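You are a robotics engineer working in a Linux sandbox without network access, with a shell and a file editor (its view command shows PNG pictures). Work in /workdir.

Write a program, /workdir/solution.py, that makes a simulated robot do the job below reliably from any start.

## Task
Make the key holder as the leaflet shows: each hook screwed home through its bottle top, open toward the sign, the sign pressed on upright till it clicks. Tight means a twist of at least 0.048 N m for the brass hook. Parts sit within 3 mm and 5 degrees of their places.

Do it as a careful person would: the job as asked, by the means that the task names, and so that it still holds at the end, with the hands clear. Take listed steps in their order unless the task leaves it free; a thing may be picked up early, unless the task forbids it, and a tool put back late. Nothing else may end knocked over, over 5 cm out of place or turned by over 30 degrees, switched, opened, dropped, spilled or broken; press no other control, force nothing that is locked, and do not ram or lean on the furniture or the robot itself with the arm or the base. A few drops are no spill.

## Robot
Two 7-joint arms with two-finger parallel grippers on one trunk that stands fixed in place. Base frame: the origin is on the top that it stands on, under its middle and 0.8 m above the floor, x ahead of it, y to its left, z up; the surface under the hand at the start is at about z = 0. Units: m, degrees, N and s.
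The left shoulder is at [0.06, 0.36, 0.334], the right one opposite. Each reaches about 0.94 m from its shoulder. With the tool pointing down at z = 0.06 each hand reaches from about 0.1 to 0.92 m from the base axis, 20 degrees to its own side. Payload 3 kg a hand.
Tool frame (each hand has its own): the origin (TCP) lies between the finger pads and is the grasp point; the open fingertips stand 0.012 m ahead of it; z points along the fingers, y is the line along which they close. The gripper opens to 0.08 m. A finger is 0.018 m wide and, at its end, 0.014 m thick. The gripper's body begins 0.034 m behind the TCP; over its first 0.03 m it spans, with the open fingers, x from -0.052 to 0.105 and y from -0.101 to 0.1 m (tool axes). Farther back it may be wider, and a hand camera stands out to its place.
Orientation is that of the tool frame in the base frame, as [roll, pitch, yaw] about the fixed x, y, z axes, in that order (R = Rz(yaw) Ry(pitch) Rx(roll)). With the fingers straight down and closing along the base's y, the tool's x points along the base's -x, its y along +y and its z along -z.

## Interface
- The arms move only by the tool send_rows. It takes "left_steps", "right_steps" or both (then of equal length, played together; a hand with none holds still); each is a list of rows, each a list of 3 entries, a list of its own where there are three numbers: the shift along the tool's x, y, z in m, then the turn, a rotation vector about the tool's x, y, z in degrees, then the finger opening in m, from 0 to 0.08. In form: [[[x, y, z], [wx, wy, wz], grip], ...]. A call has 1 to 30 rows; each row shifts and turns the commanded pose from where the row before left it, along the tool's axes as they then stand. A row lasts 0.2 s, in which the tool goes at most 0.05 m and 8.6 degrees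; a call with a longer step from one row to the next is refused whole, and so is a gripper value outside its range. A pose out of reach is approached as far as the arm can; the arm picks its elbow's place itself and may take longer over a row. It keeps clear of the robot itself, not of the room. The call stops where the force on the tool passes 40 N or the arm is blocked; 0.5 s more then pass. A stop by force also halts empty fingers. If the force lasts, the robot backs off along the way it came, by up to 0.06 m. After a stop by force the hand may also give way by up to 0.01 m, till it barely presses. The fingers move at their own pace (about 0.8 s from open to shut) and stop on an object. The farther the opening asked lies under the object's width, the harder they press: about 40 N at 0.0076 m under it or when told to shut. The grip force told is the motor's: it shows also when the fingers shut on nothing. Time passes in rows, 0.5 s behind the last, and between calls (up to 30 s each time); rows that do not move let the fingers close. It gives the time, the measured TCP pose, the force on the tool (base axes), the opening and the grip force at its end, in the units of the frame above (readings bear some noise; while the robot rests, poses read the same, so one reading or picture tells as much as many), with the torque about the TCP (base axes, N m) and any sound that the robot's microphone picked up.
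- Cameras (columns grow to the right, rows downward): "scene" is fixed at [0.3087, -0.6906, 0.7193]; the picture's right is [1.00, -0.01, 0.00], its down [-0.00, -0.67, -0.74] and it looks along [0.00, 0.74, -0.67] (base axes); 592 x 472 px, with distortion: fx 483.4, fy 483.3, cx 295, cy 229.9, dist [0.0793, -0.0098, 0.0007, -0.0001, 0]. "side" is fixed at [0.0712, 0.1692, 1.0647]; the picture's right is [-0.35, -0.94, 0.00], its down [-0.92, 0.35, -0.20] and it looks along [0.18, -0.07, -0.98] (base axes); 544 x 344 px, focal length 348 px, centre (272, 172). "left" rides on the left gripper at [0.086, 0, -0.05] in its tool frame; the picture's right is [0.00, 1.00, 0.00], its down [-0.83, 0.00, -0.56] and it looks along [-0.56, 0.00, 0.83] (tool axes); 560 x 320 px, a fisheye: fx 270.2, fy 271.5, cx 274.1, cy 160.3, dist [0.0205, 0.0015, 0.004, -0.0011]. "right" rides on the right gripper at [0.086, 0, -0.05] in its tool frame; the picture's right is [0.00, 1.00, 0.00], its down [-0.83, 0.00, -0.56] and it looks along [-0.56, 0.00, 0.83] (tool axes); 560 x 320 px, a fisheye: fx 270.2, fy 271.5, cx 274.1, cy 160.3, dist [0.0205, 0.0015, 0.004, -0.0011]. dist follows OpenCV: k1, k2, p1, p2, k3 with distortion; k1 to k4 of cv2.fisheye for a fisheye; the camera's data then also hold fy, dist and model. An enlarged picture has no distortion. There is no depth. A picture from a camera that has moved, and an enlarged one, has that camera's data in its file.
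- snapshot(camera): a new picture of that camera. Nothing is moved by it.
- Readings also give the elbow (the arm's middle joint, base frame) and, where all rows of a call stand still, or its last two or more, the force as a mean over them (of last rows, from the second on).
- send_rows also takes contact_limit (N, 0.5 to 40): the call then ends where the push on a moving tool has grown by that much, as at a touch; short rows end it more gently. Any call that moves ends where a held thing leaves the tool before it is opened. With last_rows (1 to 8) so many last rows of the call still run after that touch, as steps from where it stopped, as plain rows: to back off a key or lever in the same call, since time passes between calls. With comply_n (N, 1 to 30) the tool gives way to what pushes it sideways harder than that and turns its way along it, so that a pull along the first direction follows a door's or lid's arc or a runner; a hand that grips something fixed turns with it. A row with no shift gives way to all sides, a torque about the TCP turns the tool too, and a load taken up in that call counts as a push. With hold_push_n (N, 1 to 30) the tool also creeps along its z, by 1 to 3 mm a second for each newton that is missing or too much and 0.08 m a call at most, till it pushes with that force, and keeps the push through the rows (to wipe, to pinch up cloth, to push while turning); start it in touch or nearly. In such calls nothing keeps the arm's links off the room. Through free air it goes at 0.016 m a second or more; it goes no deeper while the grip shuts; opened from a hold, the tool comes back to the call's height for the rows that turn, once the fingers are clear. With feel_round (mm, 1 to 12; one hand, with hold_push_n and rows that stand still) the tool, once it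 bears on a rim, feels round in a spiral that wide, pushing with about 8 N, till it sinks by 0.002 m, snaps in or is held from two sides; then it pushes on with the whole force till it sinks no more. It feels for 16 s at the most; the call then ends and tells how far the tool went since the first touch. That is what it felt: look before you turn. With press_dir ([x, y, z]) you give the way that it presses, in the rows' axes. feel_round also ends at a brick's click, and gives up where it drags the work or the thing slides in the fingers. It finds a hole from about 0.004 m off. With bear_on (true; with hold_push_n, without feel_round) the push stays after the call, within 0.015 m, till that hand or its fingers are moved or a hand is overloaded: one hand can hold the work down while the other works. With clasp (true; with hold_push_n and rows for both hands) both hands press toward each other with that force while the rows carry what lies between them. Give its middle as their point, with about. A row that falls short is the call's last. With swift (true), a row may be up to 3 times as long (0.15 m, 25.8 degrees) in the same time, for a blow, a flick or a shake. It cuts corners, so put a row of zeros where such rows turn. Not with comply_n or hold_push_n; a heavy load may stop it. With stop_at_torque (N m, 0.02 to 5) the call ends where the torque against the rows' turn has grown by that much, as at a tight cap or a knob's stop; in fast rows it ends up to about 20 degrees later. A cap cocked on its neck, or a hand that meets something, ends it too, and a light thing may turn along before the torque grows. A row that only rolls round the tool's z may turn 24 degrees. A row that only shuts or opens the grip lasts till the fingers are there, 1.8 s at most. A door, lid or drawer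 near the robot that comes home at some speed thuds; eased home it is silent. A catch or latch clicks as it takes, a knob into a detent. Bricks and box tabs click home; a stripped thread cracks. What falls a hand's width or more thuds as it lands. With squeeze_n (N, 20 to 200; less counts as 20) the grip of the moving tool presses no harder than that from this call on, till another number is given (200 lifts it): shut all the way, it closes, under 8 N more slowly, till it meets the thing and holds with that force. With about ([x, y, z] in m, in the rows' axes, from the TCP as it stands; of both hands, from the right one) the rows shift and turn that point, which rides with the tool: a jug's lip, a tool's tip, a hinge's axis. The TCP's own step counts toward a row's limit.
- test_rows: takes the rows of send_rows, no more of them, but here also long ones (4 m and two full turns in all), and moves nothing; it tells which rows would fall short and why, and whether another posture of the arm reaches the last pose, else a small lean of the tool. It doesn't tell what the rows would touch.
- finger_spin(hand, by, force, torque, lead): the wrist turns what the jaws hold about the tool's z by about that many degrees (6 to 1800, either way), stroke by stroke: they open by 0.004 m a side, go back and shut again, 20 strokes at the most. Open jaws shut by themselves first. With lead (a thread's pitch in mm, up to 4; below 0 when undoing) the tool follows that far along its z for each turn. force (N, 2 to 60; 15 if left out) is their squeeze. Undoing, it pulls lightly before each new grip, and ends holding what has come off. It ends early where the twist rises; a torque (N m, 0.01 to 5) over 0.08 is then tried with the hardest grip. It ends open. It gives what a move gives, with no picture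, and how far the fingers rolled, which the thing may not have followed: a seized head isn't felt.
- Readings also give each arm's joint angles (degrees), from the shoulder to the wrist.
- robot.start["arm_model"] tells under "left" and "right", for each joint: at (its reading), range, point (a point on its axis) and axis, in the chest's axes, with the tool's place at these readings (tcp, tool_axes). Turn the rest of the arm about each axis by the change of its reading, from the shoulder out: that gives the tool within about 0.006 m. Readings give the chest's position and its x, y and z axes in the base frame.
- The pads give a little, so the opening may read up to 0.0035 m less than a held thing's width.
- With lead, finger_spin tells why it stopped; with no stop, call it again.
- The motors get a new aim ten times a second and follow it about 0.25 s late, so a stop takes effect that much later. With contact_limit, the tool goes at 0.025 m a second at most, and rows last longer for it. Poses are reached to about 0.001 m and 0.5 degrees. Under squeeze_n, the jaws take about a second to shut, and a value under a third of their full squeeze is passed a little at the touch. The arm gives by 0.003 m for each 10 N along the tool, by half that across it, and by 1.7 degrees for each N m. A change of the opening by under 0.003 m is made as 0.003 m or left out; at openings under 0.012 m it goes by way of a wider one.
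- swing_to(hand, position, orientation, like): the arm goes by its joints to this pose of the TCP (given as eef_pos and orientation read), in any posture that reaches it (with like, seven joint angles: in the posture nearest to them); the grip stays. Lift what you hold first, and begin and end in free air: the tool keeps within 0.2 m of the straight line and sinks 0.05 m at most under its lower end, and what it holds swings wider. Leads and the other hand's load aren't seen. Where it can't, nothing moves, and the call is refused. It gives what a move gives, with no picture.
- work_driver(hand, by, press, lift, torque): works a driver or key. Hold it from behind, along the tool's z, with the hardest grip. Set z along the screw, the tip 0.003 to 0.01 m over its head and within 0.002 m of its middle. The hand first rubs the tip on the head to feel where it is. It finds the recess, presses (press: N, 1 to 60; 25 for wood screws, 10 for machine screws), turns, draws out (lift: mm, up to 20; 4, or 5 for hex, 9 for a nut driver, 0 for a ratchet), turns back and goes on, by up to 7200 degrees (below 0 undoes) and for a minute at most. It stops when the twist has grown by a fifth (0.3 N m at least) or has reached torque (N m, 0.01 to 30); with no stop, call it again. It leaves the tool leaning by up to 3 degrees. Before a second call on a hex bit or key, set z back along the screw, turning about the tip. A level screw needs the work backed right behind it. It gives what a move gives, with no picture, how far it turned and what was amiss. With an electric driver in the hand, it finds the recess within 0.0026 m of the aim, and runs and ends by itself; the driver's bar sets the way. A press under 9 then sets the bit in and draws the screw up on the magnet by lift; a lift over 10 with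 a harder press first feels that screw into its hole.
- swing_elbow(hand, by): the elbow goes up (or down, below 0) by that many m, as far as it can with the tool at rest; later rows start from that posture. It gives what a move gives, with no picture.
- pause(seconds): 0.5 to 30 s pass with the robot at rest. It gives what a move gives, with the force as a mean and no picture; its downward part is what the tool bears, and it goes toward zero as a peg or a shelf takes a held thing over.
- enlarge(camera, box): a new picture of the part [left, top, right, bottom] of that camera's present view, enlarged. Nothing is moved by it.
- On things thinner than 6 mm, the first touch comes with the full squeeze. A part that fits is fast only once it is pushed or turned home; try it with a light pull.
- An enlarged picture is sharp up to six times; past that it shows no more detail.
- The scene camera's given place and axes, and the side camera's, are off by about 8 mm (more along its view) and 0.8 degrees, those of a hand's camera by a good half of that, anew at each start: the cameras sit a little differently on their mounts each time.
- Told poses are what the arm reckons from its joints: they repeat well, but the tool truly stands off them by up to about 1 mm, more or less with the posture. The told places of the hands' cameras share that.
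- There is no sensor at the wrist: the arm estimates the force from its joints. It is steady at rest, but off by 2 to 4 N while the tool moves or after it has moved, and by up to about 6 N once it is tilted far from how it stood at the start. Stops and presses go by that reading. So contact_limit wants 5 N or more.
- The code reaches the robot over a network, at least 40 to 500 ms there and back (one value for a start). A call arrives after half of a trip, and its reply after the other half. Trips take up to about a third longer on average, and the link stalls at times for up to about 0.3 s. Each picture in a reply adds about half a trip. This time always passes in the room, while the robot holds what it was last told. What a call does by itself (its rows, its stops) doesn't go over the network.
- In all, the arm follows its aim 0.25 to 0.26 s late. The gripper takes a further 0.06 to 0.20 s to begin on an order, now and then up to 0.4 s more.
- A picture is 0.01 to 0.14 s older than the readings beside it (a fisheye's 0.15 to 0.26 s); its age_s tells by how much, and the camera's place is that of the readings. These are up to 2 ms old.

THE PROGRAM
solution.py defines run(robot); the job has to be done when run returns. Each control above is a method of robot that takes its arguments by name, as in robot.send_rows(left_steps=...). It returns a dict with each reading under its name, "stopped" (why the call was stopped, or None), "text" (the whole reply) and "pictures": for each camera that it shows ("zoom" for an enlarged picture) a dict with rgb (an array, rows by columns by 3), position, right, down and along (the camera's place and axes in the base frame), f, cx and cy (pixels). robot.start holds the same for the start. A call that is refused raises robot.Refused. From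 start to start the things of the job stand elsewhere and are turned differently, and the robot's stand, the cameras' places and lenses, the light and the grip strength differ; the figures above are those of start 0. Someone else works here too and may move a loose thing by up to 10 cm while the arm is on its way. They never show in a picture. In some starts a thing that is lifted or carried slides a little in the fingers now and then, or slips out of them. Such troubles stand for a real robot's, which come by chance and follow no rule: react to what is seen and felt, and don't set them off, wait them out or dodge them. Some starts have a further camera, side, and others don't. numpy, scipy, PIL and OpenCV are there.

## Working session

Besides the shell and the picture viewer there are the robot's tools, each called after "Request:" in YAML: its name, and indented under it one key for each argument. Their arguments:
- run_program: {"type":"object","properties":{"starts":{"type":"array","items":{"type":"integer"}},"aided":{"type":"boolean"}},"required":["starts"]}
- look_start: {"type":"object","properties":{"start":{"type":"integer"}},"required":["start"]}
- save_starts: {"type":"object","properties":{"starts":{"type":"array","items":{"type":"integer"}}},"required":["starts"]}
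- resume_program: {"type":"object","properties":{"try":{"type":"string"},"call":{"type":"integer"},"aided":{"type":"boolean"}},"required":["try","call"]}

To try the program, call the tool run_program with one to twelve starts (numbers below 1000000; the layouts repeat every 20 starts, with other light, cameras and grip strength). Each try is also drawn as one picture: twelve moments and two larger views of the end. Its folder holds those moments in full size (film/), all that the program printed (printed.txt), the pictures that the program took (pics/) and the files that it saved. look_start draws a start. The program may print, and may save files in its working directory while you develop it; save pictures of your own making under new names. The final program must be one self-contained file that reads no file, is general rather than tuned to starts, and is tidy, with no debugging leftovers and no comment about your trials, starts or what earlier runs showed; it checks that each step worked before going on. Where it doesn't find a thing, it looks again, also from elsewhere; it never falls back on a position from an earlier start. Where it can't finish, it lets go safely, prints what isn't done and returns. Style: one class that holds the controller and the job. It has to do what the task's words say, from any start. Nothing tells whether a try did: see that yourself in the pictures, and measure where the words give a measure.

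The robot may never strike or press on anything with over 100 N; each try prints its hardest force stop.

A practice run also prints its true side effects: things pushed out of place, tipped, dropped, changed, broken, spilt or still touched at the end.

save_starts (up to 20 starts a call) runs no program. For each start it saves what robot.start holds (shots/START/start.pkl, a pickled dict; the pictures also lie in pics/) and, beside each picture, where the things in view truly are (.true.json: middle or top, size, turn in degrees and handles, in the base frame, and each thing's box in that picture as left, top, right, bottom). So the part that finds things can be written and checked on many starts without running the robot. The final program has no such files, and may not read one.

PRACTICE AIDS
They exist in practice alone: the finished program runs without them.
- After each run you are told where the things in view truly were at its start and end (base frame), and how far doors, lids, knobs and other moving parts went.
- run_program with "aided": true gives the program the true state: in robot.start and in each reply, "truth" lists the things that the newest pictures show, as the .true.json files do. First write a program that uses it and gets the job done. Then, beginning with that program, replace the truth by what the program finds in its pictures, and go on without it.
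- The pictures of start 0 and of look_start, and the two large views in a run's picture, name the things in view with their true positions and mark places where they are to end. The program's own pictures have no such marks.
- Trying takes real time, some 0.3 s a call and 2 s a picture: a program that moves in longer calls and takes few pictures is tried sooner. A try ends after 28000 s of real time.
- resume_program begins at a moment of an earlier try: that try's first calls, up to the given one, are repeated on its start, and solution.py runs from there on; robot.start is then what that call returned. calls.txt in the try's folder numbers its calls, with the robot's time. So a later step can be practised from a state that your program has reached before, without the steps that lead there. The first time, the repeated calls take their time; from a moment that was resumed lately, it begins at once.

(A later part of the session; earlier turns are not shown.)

```bash
cd /workdir; sed -n 1400,1800p solution.py
```

```text
            if pose is not None:
                self.parts[name] = self.pose(pose[:3, 3], self.heading_of(pose) * UP)
                return True
        return False

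    def come_to_hook(self, name, started):
        """Brings a hand that can turn it over a standing hook. Returns its grip's turn; None if no hook shows."""
        colour = name.split()[0]
        place, on = (self.hook_place(colour), 100) if started else (self.parts[name], 0)
        grips = [(cost, hand, self.hook_grip(place, turn - on), turn)
                 for cost, hand, turn in self.turning_hands(colour)]
        way = self.first_in_reach([(cost + self.strain(hand, grip), hand, [self.raised(grip, 0.035), grip], turn)
                                   for cost, hand, grip, turn in grips])
        if way is None:
            raise RuntimeError(f'no hand can get at the {name}')
        return way[3] if self.measure_hook(name, way[2][1]) else None

    def take_hook(self, name, grip):
        """Goes from just before a grip on a hook into it and shuts the fingers."""
        self.opening[self.hand] = HOOK_GAP
        self.settle_at(self.backed(grip, 0.018))
        if self.feel_to(grip, 0.004, enough=0.0015) > 0.003:
            self.move(self.backed(grip, 0.035), 0.02)
            raise RuntimeError(f'the fingers met something at the {name}')
        self.grip_hook(name, 40)
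        self.held = (name, self.between(self.measured(self.hand), self.parts[name]), self.width())

    def grip_hook(self, name, squeeze):
        self.set_opening(0.0, squeeze_n=squeeze)
        if not 0.0012 < self.width() < 0.006:
            self.set_opening(0.04)
            self.move(self.backed(self.aim[self.hand], 0.035), 0.02)
            raise RuntimeError(f'the fingers missed the {name}')

    def measure_held_hook(self, also):
        """Finds how the hook lies in the fingers, in a picture that also shows some other points. Returns that."""
        name, in_hand, width = self.held
        guess = self.aim[self.hand] @ in_hand
        around = self.filled((-0.03, 0.03, -0.01, 0.01, -0.105, 0.0), 1)
        picture = self.photo(np.vstack([self.carry(guess, around), also]))
        moves = self.combinations(0, 0, range(-9, 4, 3), np.arange(-5, 5.1, 0.5), np.arange(-18, 18.1, 0.6), 0)
        hook = self.fit_hook(picture, picture['tool'] @ in_hand, moves, (2, 0.7, 2, 2, 6, 1.5))
        if hook is None:
            raise RuntimeError(f"the {name} doesn't show in the fingers")
        # Seen edge-on, a hook's distance shows poorly: unless it has plainly slid, its tip stands as low as before.
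        tip, before = self.carry(hook, HOOK_TIP), self.carry(picture['tool'] @ in_hand, HOOK_TIP)
        shift = self.at_height(picture, self.project(picture, tip), before[2]) - tip
        in_hand = self.between(picture['tool'], self.pose(shift * (np.linalg.norm(shift) < 0.005)) @ hook)
        flat = self.pose(turn=np.degrees(np.arctan(in_hand[1, 0] / in_hand[0, 0])) * UP)
        self.held = (name, in_hand @ flat, width)
        return picture

    def gauge_hook(self, levels):
        """Notes how far the held hook stands out of the hand, now that its tip bears on one of these heights."""
        name, in_hand, width = self.held
        tool = self.measured(self.hand)
        rise = min(np.subtract(levels, self.carry(tool @ in_hand, HOOK_TIP)[2]), key=abs)
        if abs(rise) < 0.005:
            self.held = (name, self.between(tool, self.raised(tool @ in_hand, rise)), width)

    def top_hole(self, picture, colour):
        """The point of a top's face that lies over the pilot hole, told by the near part of the seat's rim."""
        top = self.fit_top(picture, colour, self.seat(colour), 0.007, 0, (3, 3, 0.3, 1, 1, 0.01), sunk=True)
        if top is None:
            self.done.discard(colour)
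            raise RuntimeError(f"the {colour} top doesn't show in its seat")
        guess = self.pose((*top[:2, 3], self.seat(colour)[2, 3]))
        rim = self.closed(self.ring(SEAT_RADIUS, PLAQUE[5] - SEAT_FLOOR))
        toward = (picture['eye'] - guess)[:2, 3]
        near = rim[rim.mean(1)[:, :2] @ toward > 0.3 * SEAT_RADIUS * np.linalg.norm(toward)]
        seat, share = self.fit(picture, guess, lambda pose: near, (1, 1, 0.05, 0.05, 0.05, 0.01), (1.3, 0.9, 0.6, 0.4))
        return self.carry(seat if share > 0.7 else top, TOP_HEIGHT * UP)

    def rack_hole(self, picture, colour):
        mouth = self.carry(self.rack_place(colour), (RACK[5] - HOOK_RACKED) * UP)
        hole = self.find_hole(picture, mouth, PILOT_RADIUS, 0.005, WOOD)
        if hole is None:
            raise RuntimeError("the rack's hole doesn't show")
        return self.at_height(picture, hole, mouth[2])

    def dip_hook(self, goal):
        """Lowers the held hook till the hand is at a goal. Tells whether it went in so far, and came to bear there.

        A tip that catches beside the hole under a top is tried a little to each side without leaving the top.
        """
        for aside, height in zip(DIPS, (0.024, *[0.0095] * len(DIPS))):
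            self.settle_at(self.pose(aside + height * UP) @ goal)
            short = self.feel_to(self.pose(aside - 0.005 * UP) @ goal, 0.002, enough=0.007)
            if not 0.008 <= short < 0.016:
                break
        return 0 < short < 0.008

    def stand_hook(self, place, find_mouth):
        """Looks at the held hook beside the hole under a place, and lowers it in upright. Returns where it stands."""
        name, place = self.held[0], place.copy()
        aside = self.plaque @ (0, -0.033 * np.sign(self.between(self.plaque, place)[1, 3] or 1), 0.032, 0)
        for nudge in NUDGES:
            self.travel(self.pose(aside[:3]) @ place @ np.linalg.inv(self.held[1]))
            picture = self.measure_held_hook(self.carry(place, self.ring(0.022, -0.078, 8)))
            mouth = find_mouth(picture, name.split()[0])
            place[:2, 3] = mouth[:2]
            goal = place @ self.pose(nudge) @ np.linalg.inv(self.held[1])
            self.parts[name] = place
            self.move(self.raised(goal, 0.032), 0.02)
            if self.dip_hook(goal):
                place[:2, 3] = self.carry(self.measured(self.hand), self.held[1][:3, 3] * (1, 0, 1))[:2]
                return place
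            self.gauge_hook((mouth[2], mouth[2] - TOP_HEIGHT))
            self.move(self.raised(goal, 0.032), 0.005, rest=1)
        raise RuntimeError(f"the {name} doesn't go into its hole")

    def rack_hook(self):
        """Stands the held hook in the rack again, open either way."""
        name, in_hand, _ = self.held
        places = [self.rack_place(name.split()[0]) @ self.pose(turn=turn * UP) for turn in (0, 180)]
        tools = [self.raised(place, 0.032) @ np.linalg.inv(in_hand) for place in places]
        way = self.first_in_reach([(self.strain(self.hand, tool), self.hand, [tool], place)
                                   for tool, place in zip(tools, places)])
        if way is None:
            raise RuntimeError(f"the hand can't bring the {name} to the rack")
        self.let_go(self.stand_hook(way[3], self.rack_hole))

    def start_hook(self, colour):
        """Sets the held hook through its top into the pilot hole, open toward the sign, and starts its thread."""
        name, place = self.held[0], self.stand_hook(self.hook_place(colour), self.top_hole)
        tool = self.aim[self.hand]
        self.follow([place @ self.pose(turn=-angle * UP) @ self.between(place, tool)
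                     for angle in np.linspace(0, 180 + PAST_HOME, 24)[1:]])
        self.held = None
        self.parts[name] = place @ self.pose(turn=-(180 + PAST_HOME) * UP)

    def roll(self, angle):
        """Rows that roll the tool about its own axis."""
        count = int(abs(angle) // 23) + 1
        return [[[0, 0, 0], [0, 0, angle / count], self.opening[self.hand]]] * count

    def twist(self, angle):
        """Turns the gripped hook on by an angle. Tells whether it came to its stop, which forces the fingers apart.

        The torque that the arm reckons can mimic that stop, so a few degrees more are tried after each.
        """
        loose, end = self.width(), self.heading_of(self.aim[self.hand]) - angle

        def left():
            return self.wrapped(self.heading_of(self.aim[self.hand]) - end, 90)

        while left() > 1:
            if self.send(self.roll(left()), stop_at_torque=0.3):
                self.send(self.roll(min(left(), 5)))
            if self.width() > loose + 0.7 * MM:
                return True
        return False

    def screw_home(self, name, turn):
        """Turns a started hook by half turns till it stops. Tells whether it stopped."""
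        home = self.pose(self.parts[name][:3, 3], self.heading_of(self.plaque) * UP)
        end = self.hook_grip(self.raised(home, -MM), turn - 180 - PAST_HOME)
        angle = (self.heading_of(self.between(home, self.parts[name])) + PAST_HOME - 2) % 180 + 2
        self.set_opening(CLEAR_OF_LOOP)
        self.settle_at(end)
        for _ in range(HALF_TURNS + 2):
            self.opening[self.hand] = CLEAR_OF_LOOP
            still = [[0, 0, 0], [0, 0, 0]]
            self.send([still + [CLEAR_OF_LOOP]] + self.rows([end]) + self.roll(-angle) + [still + [0.016]] * 2)
            self.grip_hook(name, 20)
            if self.twist(angle):
                self.parts[name] = self.raised(home, HOOK_HOME - home[2, 3] + self.plaque[2, 3])
                return True
            angle = 180
        return False

    def fix_hook(self, name):
        """One go at screwing a hook home through its top. Tells whether it is tight and seen to face the sign."""
        colour = name.split()[0]
        started = self.near_seat(colour, self.parts[name])
        turn = self.come_to_hook(name, started) if self.tilt_of(self.parts[name]) < 1 else None
        if turn is None:
            self.retrieve_hook(name)
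            return False
        if not started:
            grip = self.hook_grip(self.parts[name], turn)
            self.take_hook(name, grip)
            self.move(self.raised(grip, 0.04), 0.005)
            self.start_hook(colour)
        tight = self.screw_home(name, turn)
        self.set_opening(0.04)
        self.move(self.raised(self.aim[self.hand], 0.035), 0.02)
        seen = self.measure_hook(name, self.hook_grip(self.hook_place(colour), turn - 100))
        return seen and tight and abs(self.heading_of(self.between(self.plaque, self.parts[name]))) < 4

    # ---- A hook that has fallen ----

    def trace_closely(self, name, guess, hands, enough):
        """Looks from two sides at a hook that may lie in any pose near a guess. Tells whether enough of it shows."""
        middle, views, pictures = self.carry(guess, HOOK_TIP / 2), [], []
        obstacles, others, points = self.obstacles(), self.obstacles(but=name), self.body(0.08)
        for hand in hands:
            for distance, heading, lean in self.combinations((0.22, 0.28), range(0, 360, 30), range(-25, 56, 16)):
                tool = self.viewpoint(hand, middle, distance, heading, lean)
                eye = tool @ self.mount[hand]
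                if self.room(tool, points, obstacles) > 0.016:
                    hidden = self.room(eye, np.outer(np.arange(0, distance - 0.03, 0.01), UP), others) < 0.01
                    cost = self.strain(hand, tool) + hidden + 4 * distance - abs(eye[:3, 2] @ guess[:3, 1])
                    views.append((cost, hand, tool, eye[:3, 2]))
        for _ in range(2):
            earlier = pictures[0]['eye'][:3, 2] if pictures else np.zeros(3)
            way = self.first_in_reach([(cost + self.effort(hand, tool) + 12 * max(0.0, along @ earlier - 0.72), hand,
                                        [tool]) for cost, hand, tool, along in views])
            if way is None:
                return False
            self.travel(way[2][0], 0.08)
            pictures.append(self.photo(self.carry(guess, self.filled((-0.04, 0.04, -0.02, 0.02, -0.11, 0.02), 1))))
        pose, score = self.trace_hook(name, pictures, guess[None], 10)
        if score > enough:
            self.parts[name] = pose
        return score > enough

    def loop_grasps(self, name):
        obstacles, points = self.obstacles(but=name), self.body(HOOK_GAP)
        return [way for turn in (0, 180)
                for way in self.approaches(self.hook_grip(self.parts[name], turn), points, obstacles)]

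    @staticmethod
    def loop_stands_out(in_hand):
        """Whether the other hand can get at the top of the loop of a hook that is held so."""
        return abs(in_hand[0, 3]) > 0.052 and -0.015 < in_hand[2, 3] < 0.055

    def pinches(self, name):
        """The ways to pinch a lying hook from above, best by its thread, each with the pose that this turns it to."""
        hook, ways = self.parts[name], []
        obstacles, points = self.obstacles(but=name), self.body(HOOK_GAP)
        stretches = [(HOOK_TIP, HOOK_TIP + 0.014 * UP, 0), (WIRE[-1], WIRE[-2], 1)]
        for first, last, bother in stretches + [(first, last, 2) for first, last in zip(WIRE[:9], WIRE[1:])]:
            along, askew = hook[:3, :3] @ (first - last), (0, -20, 20) if bother < 2 else (0,)
            heading = np.degrees(np.arctan2(along[1], along[0]))
            for end, skew, lean, roll in self.combinations((0, 180), askew, LEANS, askew):
                pinch = self.downward(self.carry(hook, (first + last) / 2), heading + end + skew, lean)
                pinch = pinch @ self.pose(turn=(roll, 0, 0))
                lying, wire = self.between(pinch, hook), along @ pinch[:3, :3] / np.linalg.norm(along)
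                if self.carry(lying, WIRE)[:, 2].min() < -0.045:
                    continue
                square = pinch @ self.pose(turn=self.swing(wire * (1, 0, 1), wire)) @ lying
                awkward = bother + abs(lean) / 45 + (abs(skew) + abs(roll)) / 20 + end / 120
                for depth in (8, 6, 4.5, 3, 1.5, 0.3, -1):
                    tool = self.backed(pinch, FINGERTIP + 0.009 * abs(wire[2] / wire[0]) - depth * MM)
                    doubt = 2 * max(0.0, 4.5 - depth) + 4 * (not self.loop_stands_out(self.between(tool, square)))
                    found = [(cost + awkward + doubt, hand, [poses[0], self.backed(tool, -2 * MM)], square)
                             for cost, hand, poses in self.approaches(tool, points, obstacles)]
                    if found:
                        ways += found
                        break
        return ways

    def retrieve_hook(self, name):
        """Finds a hook that isn't where it stood and picks it up, by the top of its loop if that stands up."""
        for picture in self.overviews():
            guess, score = self.trace_hook(name, [picture], self.lying_hooks(name, picture), 5)
            if score > 0.55 and self.trace_closely(name, guess, SIDE, 0.68):
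                break
        else:
            raise RuntimeError(f'the {name} is nowhere in sight')
        hook = self.parts[name]
        if self.tilt_of(hook) < 5:
            self.parts[name] = self.pose(hook[:3, 3], self.heading_of(hook) * UP)
            return
        way = self.first_in_reach([(*way, hook) for way in self.loop_grasps(name)] + self.pinches(name))
        if way is None:
            raise RuntimeError(f'no hand can get at the {name}')
        _, _, (above, *_, grip), self.parts[name] = way
        self.travel(above, HOOK_GAP)
        self.take_hook(name, grip)
        self.move(above, 0.008)

    def hand_over(self):
        """Holds out a hook by its shank, has the other hand take it by the loop, and lets go."""
        name, in_hand, _ = self.held
        giver, taker, ways = self.hand, OTHER[self.hand], []
        obstacles, points = self.obstacles(), self.body(HOOK_GAP)
        for aside, tilt, roll in self.combinations(range(-40, 41, 20), (30, 45, 60), range(0, 360, 15)):
            hook = (self.pose(HANDING_OVER, (90 * SIDE[taker] + aside) * UP) @ self.pose(turn=(0, tilt, 0))
                    @ self.pose(turn=roll * UP))
            tool = hook @ np.linalg.inv(in_hand)
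            if tool[2, 2] < -0.3 and tool[1, 2] * SIDE[taker] > 0.2 and self.room(tool, points, obstacles) > 0.016:
                taking = min(self.strain(taker, self.hook_grip(hook, turn)) for turn in (0, 180))
                cost = self.strain(giver, tool) + taking + (abs(aside) + abs(tilt - 45) + self.tilt_of(tool) / 2) / 60
                ways.append((cost, giver, [tool]))
        way = self.first_in_reach(ways)
        if way is None:
            raise RuntimeError(f"the hand can't hold out the {name}")
        self.travel(way[2][0])
        self.parts[name] = self.aim[giver] @ in_hand
        self.switch_to(taker)
        if not self.trace_closely(name, self.parts[name], [taker], 0.5):
            raise RuntimeError(f"the {name} doesn't show in the other hand")
        way = self.first_in_reach([way for way in self.loop_grasps(name) if way[1] == taker])
        if way is None:
            raise RuntimeError(f"the other hand can't take the {name}")
        self.travel(way[2][0], HOOK_GAP)
        self.take_hook(name, way[2][2])
        self.switch_to(giver)
        self.let_go(self.parts[name])

    # ---- The job ----

    @staticmethod
    def note(trouble):
        print(f'A step went wrong: {trouble}')

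    def tried(self, step, *arguments):
        """Runs a step. Tells whether it worked."""
        try:
            return step(*arguments)
        except (RuntimeError, self.robot.Refused) as trouble:
            self.note(trouble)
            return False

    def go_on_with_holder(self):
        """Where the waiting hand holds a part, parks the empty one and makes the holder the working hand."""
        if self.held_aside:
            holder = OTHER[self.hand]
            self.park()
            self.switch_to(holder)

    def put_away(self):
        """Sets the held part where it can be taken anew: a hook in the rack, another part on a free place."""
        self.go_on_with_holder()
        name, in_hand, _ = self.held
        if not name.endswith('hook'):
            self.put_down()
        elif self.tilt_of(in_hand) < 20:
            self.rack_hook()
        elif self.loop_stands_out(in_hand):
            self.hand_over()
            self.go_on_with_holder()
            self.rack_hook()
        else:
            self.let_down()

    def let_down(self):
        """Lowers the held part onto an end of the board, as flat as the hand can, and lets go."""
        self.go_on_with_holder()
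        name, in_hand, _ = self.held
        obstacles, points, ways = self.obstacles(), self.body(GAP, self.held), []
        middle = self.carry(in_hand, HOOK_TIP / 2 * name.endswith('hook'))
        for y, heading, lean in self.combinations((-0.275, 0.275), range(0, 360, 30), LEANS):
            tool = self.downward((0, 0, 0), heading, lean)
            turned, lowest = self.carry(tool, middle), self.carry(tool, points)[:, 2].min()
            tool[:3, 3] = self.carry(self.plaque, (0.03, y, BOARD[5] + 0.004)) - (*turned[:2], lowest)
            ways += [(cost + 100 * (turned[2] - lowest), hand, poses)
                     for cost, hand, poses in self.approaches(tool, points, obstacles, True) if hand == self.hand]
        way = self.first_in_reach(ways)
        if way is None:
            raise RuntimeError(f'there is no room to let go of the {self.title(name)}')
        self.travel(way[2][1])
        self.feel_to(way[2][2], 0.002, enough=0.004)
        self.let_go(self.aim[self.hand] @ in_hand)

    def attempt(self, step, *arguments):
        """One go at a step, once the hands are free to move, empty and open. Tells whether it worked."""
        if self.cramped:
            self.tried(self.ease_out)
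        for way in (self.put_away, self.put_away, self.let_down):
            if self.held or self.held_aside:
                self.tried(way)
        if self.held or self.held_aside:
            return False
        if self.hand and self.opening[self.hand] == 0:
            self.tried(self.set_opening, GAP)
        return self.tried(step, *arguments)

    def run(self):
        """Does the leaflet's steps in their order, going back to one that has come undone.

        A part that has had several goes in vain waits till the others of its step have had theirs.
        """
        steps = [(self.seat_top, list(TOPS)), (self.mount_sign, ['sign']),
                 (self.fix_hook, [colour + ' hook' for colour in TOPS])]
        goes = {name: 0 for _, names in steps for name in names}
        if any(self.attempt(self.survey) for _ in range(3)):
            while len(self.done) < len(goes):
                step, names = next((step, names) for step, names in steps if not self.done.issuperset(names))
                name = min((name for name in names if name not in self.done), key=lambda name: goes[name] // IN_A_ROW)
                if goes[name] == GOES:
                    break
                goes[name] += 1
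                if self.attempt(step, name):
                    self.done.add(name)
                    self.refusals = []
        clear = any(self.attempt(self.park) for _ in range(3))
        undone = [f'the {self.title(name)} is not in place' for name in goes if name not in self.done]
        undone += [] if clear else ['the hands are not clear']
        print('Not done: ' + '; '.join(undone) + '.' if undone else 'The key holder is made.')


def run(robot):
    KeyHolder(robot).run()
```

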